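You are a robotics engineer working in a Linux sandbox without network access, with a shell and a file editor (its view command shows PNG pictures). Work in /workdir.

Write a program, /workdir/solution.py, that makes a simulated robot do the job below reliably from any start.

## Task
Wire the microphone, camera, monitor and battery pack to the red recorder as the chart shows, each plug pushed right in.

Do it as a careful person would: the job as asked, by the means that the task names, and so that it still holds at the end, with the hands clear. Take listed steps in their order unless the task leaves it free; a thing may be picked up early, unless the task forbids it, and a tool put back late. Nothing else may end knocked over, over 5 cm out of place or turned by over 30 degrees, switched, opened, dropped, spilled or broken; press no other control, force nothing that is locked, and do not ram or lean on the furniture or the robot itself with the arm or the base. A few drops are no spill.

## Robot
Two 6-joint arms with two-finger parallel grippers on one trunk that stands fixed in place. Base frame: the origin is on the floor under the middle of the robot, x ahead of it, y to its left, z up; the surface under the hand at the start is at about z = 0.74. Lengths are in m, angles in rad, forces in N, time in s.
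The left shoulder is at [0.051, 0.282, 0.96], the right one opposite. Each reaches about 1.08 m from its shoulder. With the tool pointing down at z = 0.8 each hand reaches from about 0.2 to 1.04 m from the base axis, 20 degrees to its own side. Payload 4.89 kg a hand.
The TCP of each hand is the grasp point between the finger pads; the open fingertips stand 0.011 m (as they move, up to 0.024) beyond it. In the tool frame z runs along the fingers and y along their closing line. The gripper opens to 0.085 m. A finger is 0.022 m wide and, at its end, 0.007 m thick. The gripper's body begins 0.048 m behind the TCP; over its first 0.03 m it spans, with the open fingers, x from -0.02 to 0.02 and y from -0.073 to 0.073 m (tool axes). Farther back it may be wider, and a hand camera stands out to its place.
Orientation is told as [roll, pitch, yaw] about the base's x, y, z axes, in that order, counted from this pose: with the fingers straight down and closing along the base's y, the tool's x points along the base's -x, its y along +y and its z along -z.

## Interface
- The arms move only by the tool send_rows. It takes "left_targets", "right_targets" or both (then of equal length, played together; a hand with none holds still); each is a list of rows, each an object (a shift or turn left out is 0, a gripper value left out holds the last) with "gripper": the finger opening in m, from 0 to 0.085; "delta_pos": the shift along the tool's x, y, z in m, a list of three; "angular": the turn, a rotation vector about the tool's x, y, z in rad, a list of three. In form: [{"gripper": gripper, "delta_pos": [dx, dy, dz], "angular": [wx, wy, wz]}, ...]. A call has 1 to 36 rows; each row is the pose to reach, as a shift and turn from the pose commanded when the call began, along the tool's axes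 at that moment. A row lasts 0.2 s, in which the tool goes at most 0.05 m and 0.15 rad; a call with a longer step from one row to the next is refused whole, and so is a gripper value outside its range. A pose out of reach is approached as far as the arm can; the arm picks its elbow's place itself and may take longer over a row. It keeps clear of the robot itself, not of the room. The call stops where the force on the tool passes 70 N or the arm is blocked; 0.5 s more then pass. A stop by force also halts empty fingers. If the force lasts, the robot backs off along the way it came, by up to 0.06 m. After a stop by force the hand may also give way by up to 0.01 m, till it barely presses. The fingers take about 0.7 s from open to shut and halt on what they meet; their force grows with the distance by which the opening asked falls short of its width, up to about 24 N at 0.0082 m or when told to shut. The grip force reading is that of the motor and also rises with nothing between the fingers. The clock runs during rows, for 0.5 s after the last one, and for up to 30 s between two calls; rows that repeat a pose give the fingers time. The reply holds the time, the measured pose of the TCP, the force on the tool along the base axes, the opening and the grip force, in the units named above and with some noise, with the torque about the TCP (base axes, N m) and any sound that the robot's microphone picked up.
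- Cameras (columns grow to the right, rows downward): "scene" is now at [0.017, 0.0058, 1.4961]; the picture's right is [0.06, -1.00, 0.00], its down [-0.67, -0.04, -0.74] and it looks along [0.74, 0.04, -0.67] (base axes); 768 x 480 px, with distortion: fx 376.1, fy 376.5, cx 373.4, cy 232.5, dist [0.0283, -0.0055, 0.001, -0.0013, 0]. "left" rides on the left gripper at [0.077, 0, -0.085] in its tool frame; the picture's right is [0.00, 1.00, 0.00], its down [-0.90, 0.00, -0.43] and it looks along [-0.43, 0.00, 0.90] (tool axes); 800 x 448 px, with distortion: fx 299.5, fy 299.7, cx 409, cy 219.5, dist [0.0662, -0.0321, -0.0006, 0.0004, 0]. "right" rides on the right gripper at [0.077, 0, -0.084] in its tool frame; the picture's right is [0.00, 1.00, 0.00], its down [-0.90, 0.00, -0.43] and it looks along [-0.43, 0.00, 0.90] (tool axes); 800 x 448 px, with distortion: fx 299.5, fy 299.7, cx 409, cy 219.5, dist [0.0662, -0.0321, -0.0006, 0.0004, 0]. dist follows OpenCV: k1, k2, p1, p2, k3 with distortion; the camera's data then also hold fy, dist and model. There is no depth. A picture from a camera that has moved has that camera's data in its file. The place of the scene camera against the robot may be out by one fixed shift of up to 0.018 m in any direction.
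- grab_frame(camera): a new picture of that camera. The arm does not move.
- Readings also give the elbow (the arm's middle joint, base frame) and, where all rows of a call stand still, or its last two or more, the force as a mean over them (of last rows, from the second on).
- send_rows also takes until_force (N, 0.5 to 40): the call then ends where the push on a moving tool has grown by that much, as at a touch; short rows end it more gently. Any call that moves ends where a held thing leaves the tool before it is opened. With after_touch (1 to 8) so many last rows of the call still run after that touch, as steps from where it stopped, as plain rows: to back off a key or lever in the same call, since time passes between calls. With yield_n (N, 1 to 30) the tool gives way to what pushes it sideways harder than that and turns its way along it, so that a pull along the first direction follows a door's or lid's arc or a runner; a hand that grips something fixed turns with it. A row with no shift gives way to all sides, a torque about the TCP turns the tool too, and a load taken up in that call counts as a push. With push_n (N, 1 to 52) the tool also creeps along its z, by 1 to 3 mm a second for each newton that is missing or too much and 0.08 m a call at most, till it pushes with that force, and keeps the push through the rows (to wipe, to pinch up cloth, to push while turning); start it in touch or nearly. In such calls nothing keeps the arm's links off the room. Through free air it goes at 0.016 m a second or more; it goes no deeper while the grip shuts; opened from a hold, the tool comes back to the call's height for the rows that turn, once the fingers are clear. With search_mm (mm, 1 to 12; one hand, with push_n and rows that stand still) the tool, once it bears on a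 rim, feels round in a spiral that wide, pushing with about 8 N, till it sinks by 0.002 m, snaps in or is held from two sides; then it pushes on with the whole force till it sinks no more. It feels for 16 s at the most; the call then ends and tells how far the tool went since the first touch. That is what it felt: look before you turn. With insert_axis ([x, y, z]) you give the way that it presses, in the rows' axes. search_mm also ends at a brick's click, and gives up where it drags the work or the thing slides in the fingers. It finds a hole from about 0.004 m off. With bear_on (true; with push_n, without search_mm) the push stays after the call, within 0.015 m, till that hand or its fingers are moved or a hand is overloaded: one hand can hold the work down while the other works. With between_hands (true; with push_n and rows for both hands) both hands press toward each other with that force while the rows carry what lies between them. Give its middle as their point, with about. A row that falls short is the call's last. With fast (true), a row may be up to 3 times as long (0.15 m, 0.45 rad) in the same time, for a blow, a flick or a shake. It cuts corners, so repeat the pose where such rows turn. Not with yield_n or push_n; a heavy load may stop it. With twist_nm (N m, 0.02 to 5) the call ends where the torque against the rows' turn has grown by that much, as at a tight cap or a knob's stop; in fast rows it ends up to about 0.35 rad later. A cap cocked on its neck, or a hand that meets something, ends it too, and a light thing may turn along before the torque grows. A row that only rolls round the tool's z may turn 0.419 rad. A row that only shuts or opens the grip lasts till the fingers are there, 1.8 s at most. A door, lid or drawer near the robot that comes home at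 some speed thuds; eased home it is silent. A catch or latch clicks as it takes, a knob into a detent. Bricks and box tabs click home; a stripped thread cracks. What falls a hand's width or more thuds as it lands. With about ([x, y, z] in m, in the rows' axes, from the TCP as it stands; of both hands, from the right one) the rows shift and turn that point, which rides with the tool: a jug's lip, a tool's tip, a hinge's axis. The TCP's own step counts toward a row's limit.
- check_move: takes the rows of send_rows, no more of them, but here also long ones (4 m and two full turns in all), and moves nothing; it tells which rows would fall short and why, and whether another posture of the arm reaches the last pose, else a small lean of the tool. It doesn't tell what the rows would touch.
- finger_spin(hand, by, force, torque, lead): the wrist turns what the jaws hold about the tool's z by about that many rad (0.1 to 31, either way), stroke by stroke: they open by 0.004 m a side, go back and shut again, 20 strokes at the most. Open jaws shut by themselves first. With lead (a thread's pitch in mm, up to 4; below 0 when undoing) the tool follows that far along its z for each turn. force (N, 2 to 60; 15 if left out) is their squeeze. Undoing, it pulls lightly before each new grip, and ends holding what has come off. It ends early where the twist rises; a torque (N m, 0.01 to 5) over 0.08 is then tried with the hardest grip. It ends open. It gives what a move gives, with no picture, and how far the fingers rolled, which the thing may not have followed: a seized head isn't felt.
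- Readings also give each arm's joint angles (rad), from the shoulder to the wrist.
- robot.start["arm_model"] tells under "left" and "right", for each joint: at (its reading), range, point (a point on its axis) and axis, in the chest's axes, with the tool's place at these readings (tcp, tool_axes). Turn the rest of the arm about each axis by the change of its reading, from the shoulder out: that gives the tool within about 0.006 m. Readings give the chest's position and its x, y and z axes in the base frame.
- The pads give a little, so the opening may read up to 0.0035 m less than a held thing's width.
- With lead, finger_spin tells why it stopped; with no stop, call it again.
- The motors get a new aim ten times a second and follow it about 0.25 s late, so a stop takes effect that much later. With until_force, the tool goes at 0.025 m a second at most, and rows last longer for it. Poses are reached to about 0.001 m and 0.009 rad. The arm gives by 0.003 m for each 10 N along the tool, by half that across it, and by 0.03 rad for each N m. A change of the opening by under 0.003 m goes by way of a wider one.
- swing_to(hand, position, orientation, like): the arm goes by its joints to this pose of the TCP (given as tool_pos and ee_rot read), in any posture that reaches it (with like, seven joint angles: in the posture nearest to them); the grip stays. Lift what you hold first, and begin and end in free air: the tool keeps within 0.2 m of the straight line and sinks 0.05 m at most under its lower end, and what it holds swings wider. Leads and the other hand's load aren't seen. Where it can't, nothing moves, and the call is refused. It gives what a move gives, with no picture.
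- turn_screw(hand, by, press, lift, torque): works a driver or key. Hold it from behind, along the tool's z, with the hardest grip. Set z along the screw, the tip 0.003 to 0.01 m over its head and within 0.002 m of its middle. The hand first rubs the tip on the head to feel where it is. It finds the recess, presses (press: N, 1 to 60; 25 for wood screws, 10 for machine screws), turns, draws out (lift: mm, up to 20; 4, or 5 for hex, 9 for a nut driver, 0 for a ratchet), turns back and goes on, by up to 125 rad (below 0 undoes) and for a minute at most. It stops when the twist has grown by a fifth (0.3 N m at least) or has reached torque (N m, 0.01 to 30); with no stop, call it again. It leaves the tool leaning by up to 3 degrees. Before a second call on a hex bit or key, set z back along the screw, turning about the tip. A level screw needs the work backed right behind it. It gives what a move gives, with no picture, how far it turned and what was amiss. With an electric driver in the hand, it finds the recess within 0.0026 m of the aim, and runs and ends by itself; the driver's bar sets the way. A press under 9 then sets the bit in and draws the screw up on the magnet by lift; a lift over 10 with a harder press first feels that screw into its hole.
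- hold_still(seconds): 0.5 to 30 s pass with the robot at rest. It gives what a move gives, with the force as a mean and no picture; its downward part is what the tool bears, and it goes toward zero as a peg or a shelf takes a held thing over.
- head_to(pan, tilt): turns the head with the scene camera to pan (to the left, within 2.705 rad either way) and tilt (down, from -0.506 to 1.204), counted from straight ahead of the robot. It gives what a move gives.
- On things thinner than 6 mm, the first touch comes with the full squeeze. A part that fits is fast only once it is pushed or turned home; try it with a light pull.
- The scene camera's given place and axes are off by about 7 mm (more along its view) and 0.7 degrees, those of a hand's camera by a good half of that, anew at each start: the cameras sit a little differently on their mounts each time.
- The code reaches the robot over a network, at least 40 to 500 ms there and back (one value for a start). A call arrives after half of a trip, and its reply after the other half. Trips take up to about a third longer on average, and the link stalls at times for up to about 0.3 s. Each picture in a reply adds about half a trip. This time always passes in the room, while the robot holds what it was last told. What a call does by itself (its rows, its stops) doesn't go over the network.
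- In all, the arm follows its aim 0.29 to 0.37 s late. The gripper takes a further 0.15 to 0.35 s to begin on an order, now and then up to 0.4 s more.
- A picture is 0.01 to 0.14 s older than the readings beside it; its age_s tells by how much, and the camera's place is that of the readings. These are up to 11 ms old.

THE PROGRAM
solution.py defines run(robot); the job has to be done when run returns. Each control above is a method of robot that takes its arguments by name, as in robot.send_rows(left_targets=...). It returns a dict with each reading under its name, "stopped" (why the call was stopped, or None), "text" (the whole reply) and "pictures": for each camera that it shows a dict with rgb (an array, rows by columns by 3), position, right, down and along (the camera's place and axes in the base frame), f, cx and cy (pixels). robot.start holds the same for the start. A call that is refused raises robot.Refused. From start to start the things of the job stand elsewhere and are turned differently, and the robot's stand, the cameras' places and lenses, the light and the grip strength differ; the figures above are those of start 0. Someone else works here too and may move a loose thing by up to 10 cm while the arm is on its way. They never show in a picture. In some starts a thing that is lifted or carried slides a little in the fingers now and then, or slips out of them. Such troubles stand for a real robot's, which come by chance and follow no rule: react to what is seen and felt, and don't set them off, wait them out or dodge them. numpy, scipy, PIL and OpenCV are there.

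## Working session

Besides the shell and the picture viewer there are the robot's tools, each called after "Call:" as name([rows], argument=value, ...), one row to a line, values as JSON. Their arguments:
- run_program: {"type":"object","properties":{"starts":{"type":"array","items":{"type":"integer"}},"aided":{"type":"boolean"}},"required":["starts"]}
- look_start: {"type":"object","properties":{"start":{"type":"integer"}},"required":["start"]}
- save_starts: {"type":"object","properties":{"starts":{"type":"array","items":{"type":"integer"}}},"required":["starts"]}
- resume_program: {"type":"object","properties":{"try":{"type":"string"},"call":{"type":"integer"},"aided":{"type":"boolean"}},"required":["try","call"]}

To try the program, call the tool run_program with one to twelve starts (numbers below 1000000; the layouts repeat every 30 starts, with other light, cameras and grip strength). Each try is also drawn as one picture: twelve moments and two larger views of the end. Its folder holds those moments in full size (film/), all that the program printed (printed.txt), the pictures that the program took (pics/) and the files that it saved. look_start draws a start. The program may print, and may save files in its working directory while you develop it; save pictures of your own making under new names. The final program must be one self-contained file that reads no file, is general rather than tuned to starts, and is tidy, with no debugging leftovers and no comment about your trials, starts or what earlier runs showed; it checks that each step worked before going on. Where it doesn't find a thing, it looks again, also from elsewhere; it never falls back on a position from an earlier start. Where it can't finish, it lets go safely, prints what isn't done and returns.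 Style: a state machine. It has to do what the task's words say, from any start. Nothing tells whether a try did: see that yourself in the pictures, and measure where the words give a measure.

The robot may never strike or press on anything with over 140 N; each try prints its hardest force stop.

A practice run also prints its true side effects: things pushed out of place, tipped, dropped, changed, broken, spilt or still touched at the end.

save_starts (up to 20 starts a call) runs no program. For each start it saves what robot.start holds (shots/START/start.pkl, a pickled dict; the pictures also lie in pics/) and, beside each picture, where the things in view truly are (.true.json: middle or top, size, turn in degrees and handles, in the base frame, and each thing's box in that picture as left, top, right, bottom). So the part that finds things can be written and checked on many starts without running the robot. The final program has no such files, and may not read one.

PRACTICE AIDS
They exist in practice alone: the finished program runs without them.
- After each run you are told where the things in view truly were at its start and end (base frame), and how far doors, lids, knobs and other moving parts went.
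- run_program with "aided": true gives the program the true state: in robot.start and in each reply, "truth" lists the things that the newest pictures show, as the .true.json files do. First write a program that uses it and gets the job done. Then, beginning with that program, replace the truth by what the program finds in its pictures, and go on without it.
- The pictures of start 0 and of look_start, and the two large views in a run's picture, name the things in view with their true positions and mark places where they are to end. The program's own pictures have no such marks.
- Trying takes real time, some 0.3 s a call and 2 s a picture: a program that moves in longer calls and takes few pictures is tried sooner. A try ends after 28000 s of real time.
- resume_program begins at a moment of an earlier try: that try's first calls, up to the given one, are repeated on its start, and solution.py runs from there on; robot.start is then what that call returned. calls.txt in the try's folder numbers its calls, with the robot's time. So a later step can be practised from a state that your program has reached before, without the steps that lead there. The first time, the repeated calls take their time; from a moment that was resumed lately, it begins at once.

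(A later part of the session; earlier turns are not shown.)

Call:
run_program(starts=[60,63,64,67,70,62,72,69,77,66,68,89], aided=true)

```text
start 60: the simulator could not run this start; take another

start 63: the program ran to its end; ended at 1339 s after 291 calls; force stops 0; side effects: none; picture: runs/025_start63/film.png
truly, at the start (base frame, m): red lead middle [0.933, -0.024, 0.743]; red plug middle [0.961, 0.234, 0.746], turned -6.0 degrees; red plug middle [0.904, -0.282, 0.746], turned -6.0 degrees; blue lead middle [0.82, -0.125, 0.743]; blue plug middle [0.82, 0.097, 0.746], turned 0.0 degrees; blue plug middle [0.82, -0.347, 0.746], turned 0.0 degrees; white lead middle [0.855, -0.105, 0.743]; white plug middle [0.855, 0.123, 0.746], turned 0.0 degrees; white plug middle [0.855, -0.333, 0.746], turned 0.0 degrees; yellow lead middle [0.89, -0.115, 0.743]; yellow plug middle [0.89, 0.142, 0.746], turned 0.0 degrees; yellow plug middle [0.89, -0.372, 0.746], turned 0.0 degrees; camera middle [0.721, 0.158, 0.781], turned -103.0 degrees; door middle [0.0, -0.722, 0.999], turned to 0.0 degrees (shut 0.0, open 100.0); thumb nut middle [0.715, 0.38, 0.753], turned -90.0 degrees; white spacer middle [0.78, 0.38, 0.757], turned -90.0 degrees
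truly, at the end (base frame, m): red lead middle [0.843, 0.035, 0.788]; red plug middle [0.961, 0.231, 0.746], turned -14.0 degrees; red plug middle [0.683, -0.04, 0.799], turned -99.0 degrees; blue lead middle [0.645, 0.024, 0.848]; blue plug middle [0.728, 0.141, 0.836], turned -13.0 degrees; blue plug middle [0.686, -0.086, 0.802], turned 7.0 degrees; white lead middle [0.723, -0.263, 0.901]; white plug middle [0.691, -0.132, 0.801], turned 94.0 degrees; white plug middle [0.698, -0.399, 0.818], turned -55.0 degrees; yellow lead middle [0.815, -0.326, 0.812]; yellow plug middle [0.696, -0.178, 0.802], turned -176.0 degrees; yellow plug middle [0.834, -0.503, 0.784], turned 173.0 degrees; camera middle [0.721, 0.158, 0.781], turned -103.0 degrees; battery pack middle [0.72, -0.383, 0.771], turned -55.0 degrees; recorder middle [0.717, -0.106, 0.767], turned -85.0 degrees; microphone middle [0.873, 0.266, 0.82], turned -96.0 degrees
truly, parts that move: door turns from 0 (shut) to 100 (open) degrees: 0 at the start, 0 to 0 on the way, 0 at the end
[44] insert: the red plug in microphone OUT did not go in
TIME CAP
plugged 7 setbacks 2 calls 291 [] real 4627s cpu 285s

start 64: the simulator could not run this start; take another

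start 67: the program ran to its end; ended at 1280 s after 295 calls; force stops 0; side effects: none; picture: runs/025_start67/film.png
truly, at the start (base frame, m): red lead middle [0.992, -0.026, 0.744]; red plug middle [0.983, 0.233, 0.746], turned 2.0 degrees; red plug middle [1.002, -0.284, 0.746], turned 1.0 degrees; blue lead middle [0.92, -0.125, 0.743]; blue plug middle [0.92, -0.347, 0.746], turned 0.0 degrees; white lead middle [0.955, -0.105, 0.743]; white plug middle [0.955, -0.333, 0.746], turned 0.0 degrees; yellow lead middle [0.992, -0.114, 0.743]; yellow plug middle [1.002, 0.144, 0.746], turned -3.0 degrees; yellow plug middle [0.99, -0.372, 0.746], turned -1.0 degrees; battery pack middle [0.834, -0.425, 0.771], turned -76.0 degrees; recorder middle [0.799, -0.153, 0.767], turned -73.0 degrees
truly, at the end (base frame, m): red lead middle [0.986, -0.026, 0.743]; red plug middle [0.981, 0.234, 0.746], turned 4.0 degrees; red plug middle [1.003, -0.285, 0.746], turned 11.0 degrees; blue lead middle [0.809, -0.008, 0.819]; blue plug middle [0.84, 0.074, 0.836], turned -167.0 degrees; blue plug middle [0.766, -0.139, 0.802], turned 17.0 degrees; white lead middle [0.955, -0.105, 0.743]; white plug middle [0.955, 0.123, 0.746], turned 0.0 degrees; white plug middle [0.955, -0.333, 0.746], turned 0.0 degrees; yellow lead middle [0.955, -0.173, 0.751]; yellow plug middle [0.876, -0.045, 0.755], turned -70.0 degrees; yellow plug middle [0.99, -0.37, 0.746], turned -2.0 degrees; camera middle [0.828, 0.085, 0.781], turned -79.0 degrees; recorder middle [0.799, -0.153, 0.767], turned -73.0 degrees; microphone middle [0.83, 0.231, 0.82], turned -68.0 degrees; battery pack middle [0.834, -0.425, 0.771], turned -76.0 degrees
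TIME CAP
plugged 2 setbacks 6 calls 295 [] real 4782s cpu 431s

start 70: the program ran to its end; ended at 1245 s after 287 calls; force stops 0; side effects: none; picture: runs/025_start70/film.png
truly, at the start (base frame, m): red lead middle [0.925, -0.005, 0.743]; red plug middle [0.925, 0.255, 0.746], turned 0.0 degrees; red plug middle [0.925, -0.265, 0.746], turned 0.0 degrees; blue lead middle [0.81, -0.061, 0.743]; blue plug middle [0.811, 0.162, 0.746], turned 0.0 degrees; blue plug middle [0.806, -0.284, 0.746], turned -1.0 degrees; white lead middle [0.798, 0.084, 0.743]; white plug middle [0.799, 0.312, 0.746], turned 0.0 degrees; white plug middle [0.799, -0.143, 0.746], turned 0.0 degrees; yellow lead middle [0.889, -0.011, 0.743]; yellow plug middle [0.889, 0.246, 0.746], turned 0.0 degrees; yellow plug middle [0.889, -0.269, 0.746], turned 0.0 degrees; camera middle [0.717, 0.289, 0.781], turned -92.0 degrees; thumb nut middle [0.715, 0.48, 0.753], turned -90.0 degrees; white spacer middle [0.78, 0.48, 0.757], turned -90.0 degrees; battery pack middle [0.707, -0.288, 0.771], turned -108.0 degrees
truly, at the end (base frame, m): red lead middle [0.801, 0.09, 0.793]; red plug middle [0.921, 0.257, 0.746], turned -54.0 degrees; red plug middle [0.695, 0.052, 0.799], turned -104.0 degrees; blue lead middle [0.747, 0.149, 0.84]; blue plug middle [0.725, 0.24, 0.836], turned 6.0 degrees; blue plug middle [0.697, 0.007, 0.804], turned 0.0 degrees; white lead middle [0.694, -0.156, 0.913]; white plug middle [0.694, -0.039, 0.802], turned 89.0 degrees; white plug middle [0.681, -0.281, 0.818], turned 12.0 degrees; yellow lead middle [0.818, -0.237, 0.824]; yellow plug middle [0.695, -0.086, 0.802], turned 0.0 degrees; yellow plug middle [0.858, -0.399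, 0.784], turned -173.0 degrees; camera middle [0.714, 0.253, 0.781], turned -84.0 degrees; battery pack middle [0.706, -0.289, 0.771], turned -109.0 degrees; recorder middle [0.723, -0.017, 0.767], turned -90.0 degrees; microphone middle [0.886, 0.351, 0.82], turned -87.0 degrees
[10] let_go: a move was stopped: stopped in row 1 (right hand): the force on the tool changed by as much as was asked; the commanded pose now lies on the row's line, as far along as the tool got
[14] take: the blue plug is not in the fingers
TIME CAP
plugged 7 setbacks 4 calls 287 ['pop, thud'] real 3910s cpu 275s

start 62: the simulator could not run this start; take another

start 72: the simulator could not run this start; take another

start 69: the program ran to its end; ended at 1241 s after 310 calls; force stops 0; side effects: none; picture: runs/025_start69/film.png
truly, at the start (base frame, m): red lead middle [0.959, -0.006, 0.746]; red plug middle [0.941, 0.254, 0.746], turned 4.0 degrees; red plug middle [0.974, -0.266, 0.747], turned 4.0 degrees; blue lead middle [0.82, 0.034, 0.743]; blue plug middle [0.822, 0.256, 0.746], turned 0.0 degrees; blue plug middle [0.818, -0.189, 0.746], turned -1.0 degrees; white lead middle [0.855, -0.005, 0.743]; white plug middle [0.855, 0.223, 0.746], turned 0.0 degrees; white plug middle [0.855, -0.233, 0.746], turned 0.0 degrees; yellow lead middle [0.89, -0.015, 0.743]; yellow plug middle [0.89, 0.242, 0.746], turned 0.0 degrees; yellow plug middle [0.89, -0.272, 0.746], turned 0.0 degrees; camera middle [0.679, 0.236, 0.781], turned -112.0 degrees; battery pack middle [0.682, -0.198, 0.771], turned -98.0 degrees; thumb nut middle [0.715, 0.48, 0.753], turned -90.0 degrees; white spacer middle [0.78, 0.48, 0.757], turned -90.0 degrees
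truly, at the end (base frame, m): red lead middle [0.888, -0.015, 0.756]; red plug middle [0.86, 0.13, 0.751], turned 151.0 degrees; red plug middle [0.815, -0.15, 0.75], turned -38.0 degrees; blue lead middle [0.699, 0.121, 0.81]; blue plug middle [0.683, 0.219, 0.836], turned -23.0 degrees; blue plug middle [0.704, 0.003, 0.802], turned -7.0 degrees; white lead middle [0.854, -0.004, 0.743]; white plug middle [0.855, 0.224, 0.746], turned -1.0 degrees; white plug middle [0.855, -0.232, 0.746], turned 1.0 degrees; yellow lead middle [0.793, -0.053, 0.788]; yellow plug middle [0.693, -0.089, 0.802], turned 174.0 degrees; yellow plug middle [0.873, -0.219, 0.747], turned 12.0 degrees; battery pack middle [0.682, -0.198, 0.771], turned -98.0 degrees; camera middle [0.679, 0.236, 0.781], turned -111.0 degrees; recorder middle [0.729, -0.023, 0.767], turned -97.0 degrees; monitor middle [0.82, -0.381, 0.795], turned -42.0 degrees
[5] draw_out: the red lead is still caught
[19] insert: the blue plug in recorder CAMERA did not go in
[27] take: the fingers met something on their way to the plug
TIME CAP
plugged 3 setbacks 5 calls 310 [] real 3844s cpu 283s

start 77: the program ran to its end; ended at 1068 s after 274 calls; force stops 0; side effects: none; picture: runs/025_start77/film.png
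truly, at the start (base frame, m): red lead middle [1.017, -0.058, 0.746]; red plug middle [1.012, 0.203, 0.746], turned 1.0 degrees; red plug middle [1.02, -0.319, 0.746], turned 1.0 degrees; blue lead middle [0.87, -0.075, 0.743]; blue plug middle [0.87, 0.147, 0.746], turned 0.0 degrees; blue plug middle [0.87, -0.297, 0.746], turned 0.0 degrees; white lead middle [0.905, -0.055, 0.743]; white plug middle [0.905, 0.173, 0.746], turned 0.0 degrees; white plug middle [0.905, -0.283, 0.746], turned 0.0 degrees; yellow lead middle [0.94, -0.065, 0.743]; yellow plug middle [0.94, 0.192, 0.746], turned 0.0 degrees; yellow plug middle [0.94, -0.322, 0.746], turned 0.0 degrees; battery pack middle [0.727, -0.31, 0.771], turned -114.0 degrees; monitor middle [0.912, -0.438, 0.795], turned -75.0 degrees; camera middle [0.768, 0.24, 0.781], turned -100.0 degrees; recorder middle [0.772, -0.056, 0.767], turned -85.0 degrees
truly, at the end (base frame, m): red lead middle [0.956, -0.086, 0.752]; red plug middle [1.024, 0.122, 0.75], turned -36.0 degrees; red plug middle [0.931, -0.177, 0.77], turned 81.0 degrees; blue lead middle [0.761, 0.075, 0.915]; blue plug middle [0.776, 0.225, 0.836], turned -10.0 degrees; blue plug middle [0.743, -0.037, 0.802], turned 4.0 degrees; white lead middle [0.88, -0.046, 0.743]; white plug middle [0.904, 0.178, 0.746], turned 5.0 degrees; white plug middle [0.823, -0.267, 0.746], turned -6.0 degrees; yellow lead middle [0.906, -0.081, 0.743]; yellow plug middle [0.881, 0.145, 0.746], turned 20.0 degrees; yellow plug middle [0.837, -0.3, 0.746], turned 4.0 degrees; battery pack middle [0.727, -0.31, 0.771], turned -114.0 degrees; recorder middle [0.772, -0.056, 0.767], turned -85.0 degrees; camera middle [0.768, 0.24, 0.781], turned -100.0 degrees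; monitor middle [0.912, -0.438, 0.795], turned -75.0 degrees
[5] draw_out: a move was refused: row 1 steps farther than a row can; nothing moved
TIME CAP
plugged 2 setbacks 3 calls 274 [] real 4111s cpu 396s

start 66: the program ran to its end; ended at 1164 s after 297 calls; force stops 0; side effects: none; picture: runs/025_start66/film.png
truly, at the start (base frame, m): red lead middle [0.951, -0.103, 0.746]; red plug middle [0.943, 0.155, 0.747], turned 7.0 degrees; red plug middle [0.955, -0.362, 0.746], turned 1.0 degrees; blue lead middle [0.734, -0.105, 0.743]; blue plug middle [0.782, 0.113, 0.746], turned -12.0 degrees; blue plug middle [0.687, -0.322, 0.746], turned -12.0 degrees; white lead middle [0.852, -0.075, 0.743]; white plug middle [0.843, 0.153, 0.746], turned 2.0 degrees; white plug middle [0.86, -0.302, 0.746], turned 2.0 degrees; yellow lead middle [0.89, -0.115, 0.743]; yellow plug middle [0.89, 0.142, 0.746], turned 0.0 degrees; yellow plug middle [0.89, -0.372, 0.746], turned 0.0 degrees; camera middle [0.671, 0.191, 0.781], turned -101.0 degrees; battery pack middle [0.715, -0.424, 0.771], turned -84.0 degrees; recorder middle [0.698, -0.117, 0.768], turned -88.0 degrees; microphone middle [0.829, 0.244, 0.82], turned -92.0 degrees
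truly, at the end (base frame, m): red lead middle [0.874, -0.176, 0.762]; red plug middle [0.81, 0.052, 0.746], turned 15.0 degrees; red plug middle [0.919, -0.355, 0.751], turned 24.0 degrees; blue lead middle [0.831, -0.272, 0.803]; blue plug middle [0.886, -0.184, 0.76], turned 153.0 degrees; blue plug middle [0.759, -0.2, 0.805], turned -134.0 degrees; white lead middle [0.879, -0.092, 0.743]; white plug middle [0.845, 0.133, 0.746], turned 7.0 degrees; white plug middle [0.867, -0.309, 0.746], turned -28.0 degrees; yellow lead middle [0.894, -0.219, 0.812]; yellow plug middle [0.825, -0.262, 0.802], turned 47.0 degrees; yellow plug middle [0.899, -0.368, 0.75], turned -167.0 degrees; camera middle [0.671, 0.191, 0.781], turned -101.0 degrees; battery pack middle [0.695, -0.427, 0.771], turned -103.0 degrees; recorder middle [0.794, -0.195, 0.767], turned -43.0 degrees; monitor middle [0.82, -0.47, 0.795], turned -39.0 degrees
[21] take: the blue plug is not in the fingers
TIME CAP
plugged 2 setbacks 5 calls 297 [] real 4746s cpu 434s

start 68: the program ran to its end; ended at 1241 s after 285 calls; force stops 0; side effects: none; picture: runs/025_start68/film.png
truly, at the start (base frame, m): red lead middle [0.981, -0.112, 0.743]; red plug middle [1.004, 0.147, 0.746], turned -5.0 degrees; red plug middle [0.957, -0.371, 0.746], turned -5.0 degrees; blue lead middle [0.876, -0.173, 0.743]; blue plug middle [0.922, 0.044, 0.746], turned -9.0 degrees; blue plug middle [0.825, -0.39, 0.747], turned -13.0 degrees; white lead middle [0.929, -0.106, 0.743]; white plug middle [0.939, 0.121, 0.746], turned 1.0 degrees; white plug middle [0.917, -0.333, 0.746], turned -3.0 degrees; yellow lead middle [0.979, 0.049, 0.744]; yellow plug middle [0.976, 0.307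, 0.746], turned 0.0 degrees; yellow plug middle [0.993, -0.207, 0.747], turned 8.0 degrees; battery pack middle [0.814, -0.281, 0.772], turned -78.0 degrees; camera middle [0.768, 0.13, 0.781], turned -85.0 degrees; recorder middle [0.803, -0.097, 0.767], turned -75.0 degrees; microphone middle [0.844, 0.27, 0.82], turned -107.0 degrees
truly, at the end (base frame, m): red lead middle [0.988, -0.113, 0.743]; red plug middle [1.005, 0.145, 0.746], turned 5.0 degrees; red plug middle [0.957, -0.371, 0.746], turned -5.0 degrees; blue lead middle [0.742, 0.0, 0.903]; blue plug middle [0.779, 0.117, 0.836], turned 4.0 degrees; blue plug middle [0.769, -0.083, 0.803], turned 15.0 degrees; white lead middle [0.865, -0.127, 0.801]; white plug middle [0.92, 0.073, 0.746], turned -16.0 degrees; white plug middle [0.806, -0.273, 0.817], turned -49.0 degrees; yellow lead middle [0.948, -0.014, 0.746]; yellow plug middle [0.996, -0.219, 0.746], turned -25.0 degrees; camera middle [0.768, 0.13, 0.781], turned -85.0 degrees; battery pack middle [0.826, -0.256, 0.771], turned -48.0 degrees; recorder middle [0.803, -0.097, 0.767], turned -75.0 degrees; microphone middle [0.844, 0.27, 0.82], turned -107.0 degrees; monitor middle [0.84, -0.52, 0.795], turned -99.0 degrees
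[26] lay_down: no clear way for the left hand
[35] lay_down: no clear way for the right hand
TIME CAP
plugged 3 setbacks 5 calls 285 [] real 4669s cpu 396s

start 89: the program ran to its end; ended at 1206 s after 309 calls; force stops 0; side effects: none; picture: runs/025_start89/film.png
truly, at the start (base frame, m): red lead middle [0.954, -0.083, 0.744]; red plug middle [0.916, 0.174, 0.746], turned 8.0 degrees; red plug middle [0.992, -0.339, 0.746], turned 9.0 degrees; blue lead middle [0.748, 0.045, 0.743]; blue plug middle [0.762, 0.267, 0.746], turned -4.0 degrees; blue plug middle [0.733, -0.177, 0.747], turned -4.0 degrees; white lead middle [0.846, -0.024, 0.743]; white plug middle [0.847, 0.204, 0.746], turned 0.0 degrees; white plug middle [0.845, -0.251, 0.746], turned 0.0 degrees; yellow lead middle [0.89, -0.015, 0.743]; yellow plug middle [0.89, 0.242, 0.746], turned 0.0 degrees; yellow plug middle [0.89, -0.272, 0.746], turned 0.0 degrees; battery pack middle [0.731, -0.27, 0.771], turned -93.0 degrees; camera middle [0.671, 0.236, 0.781], turned -85.0 degrees; recorder middle [0.722, -0.007, 0.768], turned -77.0 degrees
truly, at the end (base frame, m): red lead middle [0.899, -0.098, 0.751]; red plug middle [0.918, 0.12, 0.746], turned 140.0 degrees; red plug middle [0.804, -0.215, 0.751], turned -43.0 degrees; blue lead middle [0.75, 0.126, 0.825]; blue plug middle [0.682, 0.224, 0.837], turned 6.0 degrees; blue plug middle [0.709, 0.072, 0.802], turned -113.0 degrees; white lead middle [0.74, 0.017, 0.801]; white plug middle [0.743, 0.168, 0.758], turned -94.0 degrees; white plug middle [0.779, -0.095, 0.746], turned -23.0 degrees; yellow lead middle [0.89, -0.028, 0.799]; yellow plug middle [0.793, 0.035, 0.802], turned 68.0 degrees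; yellow plug middle [0.884, -0.219, 0.746], turned -3.0 degrees; camera middle [0.67, 0.236, 0.781], turned -85.0 degrees; battery pack middle [0.731, -0.27, 0.771], turned -93.0 degrees; recorder middle [0.742, 0.089, 0.767], turned -24.0 degrees; monitor middle [0.864, -0.382, 0.795], turned -93.0 degrees
[16] aim: the recorder has moved
TIME CAP
plugged 3 setbacks 5 calls 309 [] real 4829s cpu 310s
```

```bash
cd /workdir; ls runs | grep 025; for s in 60 64 62 72; do ls runs/025_start$s 2>/dev/null | head -5; done; for s in 63 67; do echo "#### $s"; grep -E '^==|took|plan|TROUBLE' runs/025_start$s/log.txt | awk '/took/{printf "%s %s/%s; ", $1,$3,$5} /plan|TROUBLE/{print ""; print $0}' | cut -c1-200; done
```

```text
025_start60
025_start62
025_start63
025_start64
025_start66
025_start67
025_start68
025_start69
025_start70
025_start72
025_start77
025_start89
log.txt
pics
printed.txt
solution.py
log.txt
pics
printed.txt
solution.py
log.txt
pics
printed.txt
solution.py
log.txt
pics
printed.txt
solution.py
#### 63
survey 280s/30s; 
   plan left blue blue plug in camera OUT cost 2.9/18.0 pitch 55 roll 0 plug [820.6  96.6 747. ] [0.01 1.   0.03] w 0.021
choose 2s/0s; take 525s/31s; aim 44s/3s; insert 44s/0s; let_go 19s/1s; look 190s/34s; 
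   plan right blue ('shift', array([-160. ,  210. ,   -1.7]), array([ 0.8, -0.6,  0. ])) cost 7.0/27.7 pitch 100 roll -12 plug [ 809.  -173.   748.2] [ 0.23 -0.97  0.11] w 0.021
choose 12s/5s; take 78s/3s; lay_down 32s/2s; let_go 15s/1s; look 67s/16s; 
   plan right blue blue plug in recorder CAMERA cost 0.4/9.3 pitch 45 roll 0 plug [649.4  36.4 746.7] [ 0.82 -0.58  0.01] w 0.021
choose 0s/0s; take 49s/3s; aim 32s/2s; insert 23s/0s; let_go 15s/1s; look 105s/17s; 
   plan right yellow yellow plug in recorder SCREEN cost 9.5/20.7 pitch 45 roll 0 plug [890.8 141.7 746.5] [ 0.03  1.   -0.  ] w 0.021
choose 9s/4s; take 48s/3s; aim 34s/4s; insert 24s/0s; let_go 16s/1s; look 84s/16s; 
   plan left white white plug in recorder POWER cost 1.7/5.6 pitch 65 roll 0 plug [855.7 122.3 746.5] [ 0.03  1.   -0.  ] w 0.013
choose 0s/0s; take 55s/3s; aim 30s/4s; insert 25s/0s; let_go 16s/1s; look 108s/11s; 
   plan right white white plug in battery OUT cost 2.0/2.5 pitch 45 roll -7 plug [ 858.  -334.8  747.2] [-0.11 -0.99  0.05] w 0.013
choose 1s/0s; take 57s/3s; aim 26s/4s; insert 24s/0s; let_go 14s/1s; look 94s/12s; 
   plan right yellow yellow plug in monitor IN cost 6.1/17.4 pitch 55 roll -7 plug [ 854.2 -388.7  746.5] [ 0.23 -0.97  0.  ] w 0.021
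choose 1s/0s; take 51s/3s; aim 46s/2s; insert 38s/0s; let_go 32s/1s; look 69s/13s; 
   plan right red red plug in recorder MIC cost 2.3/4.6 pitch 55 roll 0 plug [ 905.1 -279.9  747.1] [-0.07 -1.    0.04] w 0.013
choose 0s/0s; take 53s/3s; aim 41s/4s; insert 61s/0s; let_go 39s/2s; look 78s/11s; 
   plan left red red plug in microphone OUT cost 11.7/15.1 pitch 55 roll -7 plug [959.5 226.2 747.9] [0.27 0.96 0.09] w 0.013
choose 0s/0s; take 53s/3s; aim 39s/3s; 
TROUBLE the red plug in microphone OUT did not go in
insert 1263s/1s; recover 405s/5s; look 160s/13s; 
#### 67
survey 788s/66s; 
   plan right blue blue plug in recorder CAMERA cost 5.3/8.8 pitch 65 roll 7 plug [ 920.4 -347.7  747. ] [ 0.01 -1.    0.03] w 0.021
choose 1s/0s; take 35s/3s; aim 33s/3s; insert 45s/0s; let_go 14s/2s; look 182s/36s; 
   plan left blue ('shift', array([-160. ,  120. ,   -1.7]), array([ 0.9, -0.4,  0. ])) cost 7.5/38.8 pitch 90 roll -12 plug [915.2  55.4 748.2] [ 0.95  0.3  -0.09] w 0.021
choose 17s/5s; take 82s/3s; lay_down 48s/2s; let_go 16s/2s; look 149s/33s; 
   plan right blue blue plug in camera OUT cost 1.2/5.6 pitch 35 roll 0 plug [758.4 169.5 750.7] [ 0.94 -0.3  -0.13] w 0.021
choose 0s/0s; take 47s/3s; aim 21s/2s; insert 20s/0s; let_go 22s/1s; look 144s/30s; 
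   plan left yellow ('shift', array([-100. , -210. ,   -0.6]), array([0.4, 0.9, 0. ])) cost 11.0/45.6 pitch 120 roll -6 plug [1002.1  143.   747.1] [0.08 1.   0.02] w 0.021
choose 16s/9s; take 62s/3s; lay_down 33s/3s; let_go 16s/2s; look 197s/29s; 
   plan right yellow ('shift', array([20. ,  0. , -1.8]), array([0.1, 1. , 0. ])) cost 7.2/26.6 pitch 60 roll 12 plug [896.7 -67.  748.3] [0.42 0.91 0.07] w 0.021
choose 7s/3s; take 80s/2s; lay_down 42s/3s; let_go 16s/2s; look 194s/30s; 
   plan right yellow ('shift', array([  60. , -210. ,   -2.5]), array([-0.1,  1. ,  0. ])) cost 4.4/32.7 pitch 90 roll 0 plug [865.4  -3.3 749. ] [-0.08  0.99  0.12] w 0.021
choose 5s/4s; take 44s/3s; lay_down 24s/2s; let_go 21s/2s; look 267s/54s; 
   plan right yellow ('shift', array([20.,  0., -4.]), array([-0.3,  1. ,  0. ])) cost 8.5/27.9 pitch 93 roll 0 plug [ 890.1 -222.4  750.5] [-0.57  0.82  0.02] w 0.006
choose 14s/6s; take 63s/3s; lay_down 47s/4s; let_go 50s/2s; look 498s/18s; 
   plan right yellow ('shift', array([ -0. , 180. ,  -0.6]), array([-0.2,  1. ,  0. ])) cost 8.7/31.5 pitch 85 roll 0 plug [ 892.5 -228.3  747.1] [-0.56  0.83  0.03] w 0.006
choose 10s/6s; take 612s/4s; lay_down 119s/3s; let_go 173s/2s; look 511s/38s; 
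```

```bash
cd /workdir; for s in 60 64 62 72; do echo "## $s"; wc -l runs/025_start$s/log.txt; tail -3 runs/025_start$s/log.txt | cut -c1-200; cat runs/025_start$s/printed.txt | tail -5; done; cat > dev/sm.sh <<'E'
#!/bin/bash
# summary of a try
for d in "$@"; do echo "#### $d"; grep -E '^==|took|plan|TROUBLE|POP|snags|DOUBT|inhand' $d/log.txt | awk '/took/{if($1!="choose") printf "%s[%s] ", $1,$7} /plan|TROUBLE|POP|snags|DOUBT/{print ""; printf "%s :: ", substr($0,1,170)} /inhand/{printf "%s ", $0}' | sed 's/array//g; s/  */ /g'; echo; done
E
chmod +x dev/sm.sh; dev/sm.sh runs/025_start{70,69,77}
```

```text
## 60
7 runs/025_start60/log.txt
10 t13 l n9  p[ 869.1  239.6 1001.6] F[ 0.9 -0.5 -0.8] T0.02 w0.0001   
13 t16 l n8  p[821.  320.6 999.1] F[0.9 0.4 0.3] T0.02 w0.0001   
16 t20 l n10  p[659.3 319.8 999.4] F[-1.  -0.3  0.5] T0.03 w0.0001   
## 64
7 runs/025_start64/log.txt
10 t18 l n9  p[869.4 239.9 999.6] F[-0.2  0.  -0.3] T0.05 w0.0000   
13 t22 l n8  p[ 820.5  321.1 1000.8] F[-0.5 -1.   0.1] T0.03 w0.0000   
16 t26 l n10  p[659.6 319.3 999. ] F[0.3 0.1 0.4] T0.03 w0.0000   
## 62
7 runs/025_start62/log.txt
10 t11 l n9  p[ 868.4  239.8 1000.1] F[ 0.6  0.3 -0.1] T0.04 w0.0006   
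13 t14 l n8  p[822.3 323.  999.5] F[0.  0.  0.1] T0.04 w0.0006   
16 t17 l n10  p[ 659.   315.9 1000.9] F[-0.7 -0.1 -0.9] T0.02 w0.0006   
## 72
7 runs/025_start72/log.txt
10 t13 l n9  p[868.7 240.1 999. ] F[-0.4  0.8  0.1] T0.02 w0.0006   
13 t16 l n8  p[ 821.2  320.4 1000. ] F[ 0.2  0.3 -0.8] T0.06 w0.0006   
16 t19 l n10  p[ 659.3  319.4 1000.6] F[-0.1 -0.1  0.9] T0.04 w0.0006   
#### runs/025_start70
survey[1] 
 plan right blue blue plug in recorder CAMERA cost 3.7/4.3 pitch 45 roll 0 plug [ 806. -284.7 746.6] [-0.02 -1. -0. ] w 0.021 :: take[3] inhand err [-0.3 -0.6 0.3] mouth moved [ 0.4 -1.3 0. ] aim[4] insert[4] let_go[5] look[6] 
 plan right blue blue plug in camera OUT cost 2.3/8.6 pitch 45 roll 0 plug [813.6 158.9 746.7] [-0.33 0.94 0.01] w 0.021 :: take[8] inhand err [ 0.1 -0.1 2.2] mouth moved [ 0.1 -0.7 0. ] aim[9] insert[9] 
TROUBLE a move was stopped: stopped in row 1 (right hand): the force on the tool changed by as much as was asked; the commanded pose now lies on the row's line, as far al :: let_go[10] 
64 t247 r n18 p[ 771.2 -222.1 1014.6] F[-1.3 0.9 0.7] T0.01 w0.0304 POP, THUD :: recover[11] look[12] 
 plan left blue blue plug in camera OUT cost 1.1/3.9 pitch 45 roll 0 plug [699.2 -34.8 858.8] [-0.1 -0.99 0.1 ] w 0.013 :: 
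TROUBLE the blue plug is not in the fingers :: take[14] recover[15] look[16] 
 plan right blue ('shift', ([120. , 120. , -4.4]), ([-0.3, -1. , 0. ])) cost 2.2/28.7 pitch 100 roll 0 plug [ 625.2 -329.6 750.9] [-0.28 -0.96 0.02] w 0.0 :: take[18] lay_down[18] let_go[19] look[20] 
 plan right blue blue plug in camera OUT cost 2.7/6.0 pitch 55 roll 7 plug [ 745.3 -209.2 750.5] [-0.36 -0.93 0. ] w 0.013 :: take[22] inhand err [-0.1 -1. 0.6] mouth moved [-0.7 -1.5 0. ] aim[23] insert[23] let_go[24] look[25] 
 plan left yellow yellow plug in recorder SCREEN cost 14.3/17.1 pitch 35 roll -7 plug [890.1 245.6 746.7] [0.01 1. 0.01] w 0.021 :: take[27] inhand err [ 0.8 -0.5 1.4] mouth moved [0.2 0.9 0. ] aim[28] insert[28] let_go[29] look[30] 
 plan left white ('shift', ([ 60., -90., 0.]), ([0., 1., 0.])) cost 4.6/20.2 pitch 110 roll -6 plug [799.1 313.7 746.5] [0. 1. 0.] w 0.013 :: take[32] lay_down[32] let_go[33] look[34] 
 plan left white white plug in recorder POWER cost 4.1/5.7 pitch 55 roll -7 plug [871.8 257.8 746.5] [-0.24 0.97 0. ] w 0.013 :: take[36] inhand err [ 0.4 0.1 -0.4] mouth moved [-1.4 0.2 0. ] aim[37] insert[37] let_go[38] look[39] 
 plan right white white plug in battery OUT cost 3.4/4.5 pitch 65 roll 0 plug [ 807.5 -161.4 747. ] [-0.44 -0.9 0.03] w 0.013 :: take[41] inhand err [-1.1 -0.4 0.6] mouth moved [-0.4 -0.6 0. ] aim[42] insert[42] let_go[43] look[44] 
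 plan right yellow yellow plug in monitor IN cost 1.9/9.0 pitch 45 roll 0 plug [ 890.1 -309.8 746.6] [ 0.26 -0.97 0. ] w 0.021 :: take[46] inhand err [-0.3 0. -1.3] mouth moved [0.2 0.1 0. ] aim[47] insert[47] let_go[48] look[49] 
 plan right red red plug in recorder MIC cost 4.0/5.8 pitch 55 roll 7 plug [ 926.1 -263.8 746.6] [ 0.03 -1. 0. ] w 0.013 :: take[51] inhand err [ 0.2 0.1 -0.9] mouth moved [-0.4 -0.7 0. ] aim[52] insert[52] let_go[53] look[54] 
#### runs/025_start69

 snags [('red', 'chart', 'left', True)] :: survey[1] 
 plan left red ('shift', ([-161.2, -90.1, 0. ]), ([-0.4, 0.9, 0. ])) cost 1.7/1.7 pitch 90 roll 0 plug [941.1 250.3 746.5] [-0.07 1. 0. ] w 0.013 :: take_caught[3] lead_round[4] hold_thing[4] 
TROUBLE the red lead is still caught :: draw_out[4] recover[5] 
 snags [('red', 'chart', 'right', False)] :: survey[6] 
 plan right red ('shift', ([-39.7, 59.9, -0.1]), ([-0.1, -1. , 0. ])) cost 0.4/0.4 pitch 90 roll 0 plug [ 916.5 -134.6 746.6] [-0.42 -0.91 0. ] w 0.013 :: take_caught[8] hold_thing[8] draw_out[8] lay_down[8] let_go[9] survey[10] 
 plan left blue blue plug in camera OUT cost 8.4/19.4 pitch 45 roll 7 plug [821.2 254.8 746.5] [ 0. 1. -0.] w 0.021 :: take[12] inhand err [-0.1 1.2 3.4] mouth moved [0.4 0.7 0. ] aim[13] insert[13] let_go[14] look[15] 
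 plan left blue blue plug in recorder CAMERA cost 8.4/21.1 pitch 55 roll -7 plug [815.4 -88.8 748. ] [ 0.09 -0.99 0.09] w 0.021 :: take[17] inhand err [-1.4 -0.4 0.2] mouth moved [0.4 0.2 0. ] aim[18] 
TROUBLE the blue plug in recorder CAMERA did not go in :: insert[18] recover[19] look[20] 
 plan left blue blue plug in recorder CAMERA cost 5.0/13.4 pitch 35 roll 0 plug [817.7 -84.5 751.7] [-0.2 -0.93 -0.31] w 0.021 :: take[22] inhand err [0.2 0.7 1.2] mouth moved [0.6 0.1 0. ] aim[23] insert[23] let_go[24] look[25] 
 plan left yellow yellow plug in recorder SCREEN cost 9.6/26.2 pitch 35 roll 7 plug [885. 243.1 746.5] [0.02 1. 0. ] w 0.021 :: 
TROUBLE the fingers met something on their way to the plug :: take[27] recover[28] look[29] 
 plan left yellow ('shift', ([-120. , -60. , -0.1]), ([-0.3, 0.9, 0. ])) cost 3.3/30.7 pitch 70 roll 6 plug [884.7 243.1 746.6] [0.02 1. 0.01] w 0.021 :: take[31] lay_down[31] let_go[32] look[33] 
 plan right yellow yellow plug in recorder SCREEN cost 2.3/14.6 pitch 45 roll -7 plug [761.1 191.2 746.5] [-0.58 0.81 -0. ] w 0.021 :: take[35] inhand err [-0.2 0.1 0.9] mouth moved [0.1 0.3 0. ] aim[36] insert[36] let_go[37] look[38] 
#### runs/025_start77

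 snags [('red', 'chart', 'left', True)] :: survey[1] 
 plan left red ('shift', ([-100. , -150. , -0.1]), ([0.7, 0.7, 0. ])) cost 6.2/6.2 pitch 100 roll -12 plug [1012.6 199.7 746.6] [0.02 1. 0. ] w 0.013 :: take_caught[3] lead_round[4] hold_thing[4] 
TROUBLE a move was refused: row 1 steps farther than a row can; nothing moved :: draw_out[4] recover[5] 
 snags [('red', 'chart', 'right', False)] :: survey[6] 
 plan right red ('shift', ([-19.9, -30.1, -4.9]), ([ 0.7, -0.7, 0. ])) cost 2.9/2.9 pitch 80 roll -6 plug [ 933.2 -163.3 751.4] [-0.76 -0.54 -0.36] w 0.013 :: take_caught[8] hold_thing[8] draw_out[8] lay_down[8] let_go[9] survey[10] look[11] 
 plan left blue blue plug in camera OUT cost 3.5/16.5 pitch 65 roll 0 plug [869.8 146.6 746.5] [ 0.02 1. -0. ] w 0.021 :: take[13] inhand err [ 0.2 -0.3 1. ] mouth moved [-0.9 0.1 0. ] aim[14] insert[14] let_go[15] look[16] 
 plan right blue blue plug in recorder CAMERA cost 8.6/11.4 pitch 45 roll 0 plug [ 811. -157.3 793.4] [ 0.17 -0.98 -0.01] w 0.021 :: take[18] inhand err [-1.4 0.3 1.2] mouth moved [0. 0.2 0. ] aim[19] insert[19] let_go[20] look[21] 
 plan left yellow ('shift', ([-40. , -90. , -0.1]), ([0.4, 0.9, 0. ])) cost 2.9/32.1 pitch 80 roll -6 plug [939.4 193.8 746.6] [0.04 1. 0. ] w 0.021 :: take[23] lay_down[23] let_go[24] look[25] 
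```

```bash
cd /workdir; dev/sm.sh runs/025_start{66,68,89}
```

```text
#### runs/025_start66

 snags [('blue', 'recorder', 'right', False), ('red', 'chart', 'left', True)] :: survey[1] 
 plan right blue ('shift', ([ 0.4, -0.1, -0.6]), ([ 0.4, -0.9, 0. ])) cost 0.0/0.0 pitch 90 roll 0 plug [ 685.9 -320.5 747.1] [-0.22 -0.98 0.04] w 0.021 :: take_caught[3] hold_thing[3] draw_out[3] lay_down[3] let_go[4] 
 snags [('red', 'chart', 'left', True)] :: survey[5] 
 plan left red ('shift', ([-161.4, -30.1, 0. ]), ([-0.1, 1. , 0. ])) cost 1.8/1.8 pitch 90 roll -6 plug [943.8 152.6 746.5] [-0.08 1. 0. ] w 0.013 :: take_caught[7] lead_round[8] hold_thing[8] draw_out[8] lay_down[8] let_go[9] survey[10] 
 plan right blue blue plug in recorder CAMERA cost 0.0/3.2 pitch 45 roll 0 plug [ 687.4 -325.1 752.5] [ 0.23 -0.89 -0.39] w 0.021 :: take[12] inhand err [ 0.4 -0.5 -0.5] mouth moved [ 1.9 -0.7 0. ] aim[13] insert[13] let_go[14] look[15] 
 plan right blue ('shift', ([ 20. , -180. , -42.9]), ([ 1. , -0.1, 0. ])) cost 11.6/29.1 pitch 96 roll 0 plug [747. -85.7 789.4] [0.24 0.97 0.09] w 0.006 :: take[17] lay_down[17] let_go[18] look[19] 
 plan right blue blue plug in camera OUT cost 30.8/40.7 pitch 55 roll 0 plug [ 879. -177.5 765.4] [ 0.15 -0.99 0.01] w 0.013 :: 
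TROUBLE the blue plug is not in the fingers :: take[21] recover[22] look[23] 
 plan left yellow ('shift', ([-140. , -30. , -0.2]), ([0., 1., 0.])) cost 1.5/50.6 pitch 80 roll 0 plug [889. 142.1 746.7] [0.01 1. 0.01] w 0.021 :: take[25] lay_down[25] let_go[26] look[27] 
 plan right yellow yellow plug in recorder SCREEN cost 1.9/33.2 pitch 35 roll 0 plug [748. 112.2 747. ] [-0.16 0.99 0.03] w 0.021 :: take[29] inhand err [-0.7 -0.2 -0.6] mouth moved [ 1. -1.5 0. ] aim[30] insert[30] let_go[31] look[32] 
#### runs/025_start68

 snags [('blue', 'battery', 'right', False)] :: survey[1] 
 plan right blue ('shift', ([-80., 0., -0.]), ([ 0.7, -0.7, 0. ])) cost 0.4/0.4 pitch 90 roll 0 plug [ 825.5 -389.9 746.5] [-0.24 -0.97 -0. ] w 0.021 :: take_caught[3] hold_thing[3] draw_out[3] lay_down[3] let_go[4] survey[5] 
 plan right blue blue plug in recorder CAMERA cost 0.3/5.3 pitch 45 roll 0 plug [ 743.8 -387.3 749.2] [ 0.41 -0.9 -0.15] w 0.021 :: take[7] inhand err [ 1.7 -0.2 0.4] mouth moved [-0.6 0.2 0. ] aim[8] insert[8] let_go[9] look[10] 
 plan left blue ('shift', ([ -0. , 210. , -0.4]), ([0.2, 1. , 0. ])) cost 2.3/22.9 pitch 80 roll 0 plug [909.4 -27.7 746.9] [ 0.91 -0.41 0.03] w 0.021 :: take[12] lay_down[12] let_go[13] look[14] 
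 plan left blue blue plug in camera OUT cost 2.5/4.3 pitch 55 roll 0 plug [908.6 181.8 747.1] [0.26 0.97 0.03] w 0.021 :: take[16] inhand err [-0.7 0.3 0.6] mouth moved [-0.1 -0.8 0. ] aim[17] insert[17] let_go[18] look[19] 
 plan left yellow ('shift', ([ -80. , -210. , -0.5]), ([0., 1., 0.])) cost 2.3/30.3 pitch 90 roll -6 plug [976.7 306.5 747. ] [0.01 1. 0.03] w 0.021 :: take[21] lay_down[21] let_go[22] look[23] 
 plan left yellow ('shift', ([ 40. , -60. , -3.3]), ([-0.1, 1. , 0. ])) cost 13.8/30.5 pitch 98 roll 0 plug [835.7 160.5 749.8] [-0.11 0.98 0.14] w 0.006 :: take[25] 
TROUBLE no clear way for the left hand :: lay_down[25] recover[26] look[27] 
 plan right white white plug in battery OUT cost 2.4/34.5 pitch 65 roll 0 plug [ 917.5 -333.1 746.5] [-0.01 -1. 0. ] w 0.013 :: take[29] inhand err [-0.1 0. 0. ] mouth moved [0.4 0.2 0. ] aim[30] insert[30] let_go[31] look[32] 
 plan right yellow ('shift', ([ 80. , -210. , -0.3]), ([-0., 1., 0.])) cost 23.6/64.1 pitch 77 roll 0 plug [832. 159.9 746.8] [-0.05 1. 0.02] w 0.00 :: take[34] 
TROUBLE no clear way for the right hand :: lay_down[34] recover[35] look[36] 
#### runs/025_start89

 snags [('blue', 'recorder', 'right', False), ('red', 'chart', 'right', False)] :: survey[1] 
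 plan right blue ('shift', ([-80. , 30. , -0.4]), ([ 0.8, -0.6, 0. ])) cost 0.2/0.2 pitch 90 roll 0 plug [ 732.8 -177.6 746.9] [-0.08 -1. 0.02] w 0.021 :: take_caught[3] hold_thing[3] draw_out[3] lay_down[3] let_go[4] 
 snags [('white', 'recorder', 'right', False), ('red', 'chart', 'right', False)] :: survey[5] 
 plan right white ('shift', ([-60.4, 60. , 0. ]), ([ 0.1, -1. , 0. ])) cost 8.0/8.0 pitch 110 roll -6 plug [ 845.6 -242.9 746.5] [ 0.13 -0.99 0. ] w 0. :: take_caught[7] hold_thing[7] draw_out[7] lay_down[7] let_go[8] 
 snags [('red', 'chart', 'right', False)] :: survey[9] 
 plan right red ('shift', ([-160.5, 119.9, -0.2]), ([-0.2, -1. , 0. ])) cost 7.6/7.6 pitch 60 roll 6 plug [ 991.8 -336.9 746.7] [ 0.17 -0.99 0.01] w 0.0 :: take_caught[11] hold_thing[11] draw_out[11] lay_down[11] let_go[12] survey[13] 
 plan right blue blue plug in recorder CAMERA cost 1.0/4.8 pitch 55 roll 0 plug [ 626.6 -104.6 751.6] [-0.29 -0.96 0.04] w 0.021 :: take[15] 
TROUBLE the recorder has moved :: inhand err [ 0.1 -0.2 1.3] mouth moved [-23.4 -4.2 0. ] aim[16] recover[17] look[18] 
 plan left blue blue plug in recorder CAMERA cost 0.1/6.1 pitch 45 roll 0 plug [638.2 -97.9 757.7] [-0.31 -0.73 -0.61] w 0.021 :: take[20] inhand err [ 0.3 -0.6 0.1] mouth moved [ 1.5 -0.8 0. ] aim[21] insert[21] let_go[22] look[23] 
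 plan left blue ('shift', ([20. , 90. , -2.7]), ([0.2, 1. , 0. ])) cost 5.1/23.0 pitch 100 roll 6 plug [833.8 78.2 749.2] [0.18 0.97 0.13] w 0.021 :: take[25] lay_down[25] let_go[26] look[27] 
 plan left blue blue plug in camera OUT cost 2.2/3.5 pitch 45 roll 0 plug [854.8 170.3 747.7] [ 0.09 0.99 -0.06] w 0.021 :: take[29] inhand err [0.8 0.3 0.2] mouth moved [-0.8 -0.1 0. ] aim[30] insert[30] let_go[31] look[32] 
 plan left yellow yellow plug in recorder SCREEN cost 4.0/12.4 pitch 35 roll -7 plug [890.1 243. 746.5] [ 0.01 1. -0. ] w 0.021 :: take[34] inhand err [-0.1 -0.7 -0.5] mouth moved [0.2 0.1 0. ] aim[35] insert[35] let_go[36] look[37] 
```

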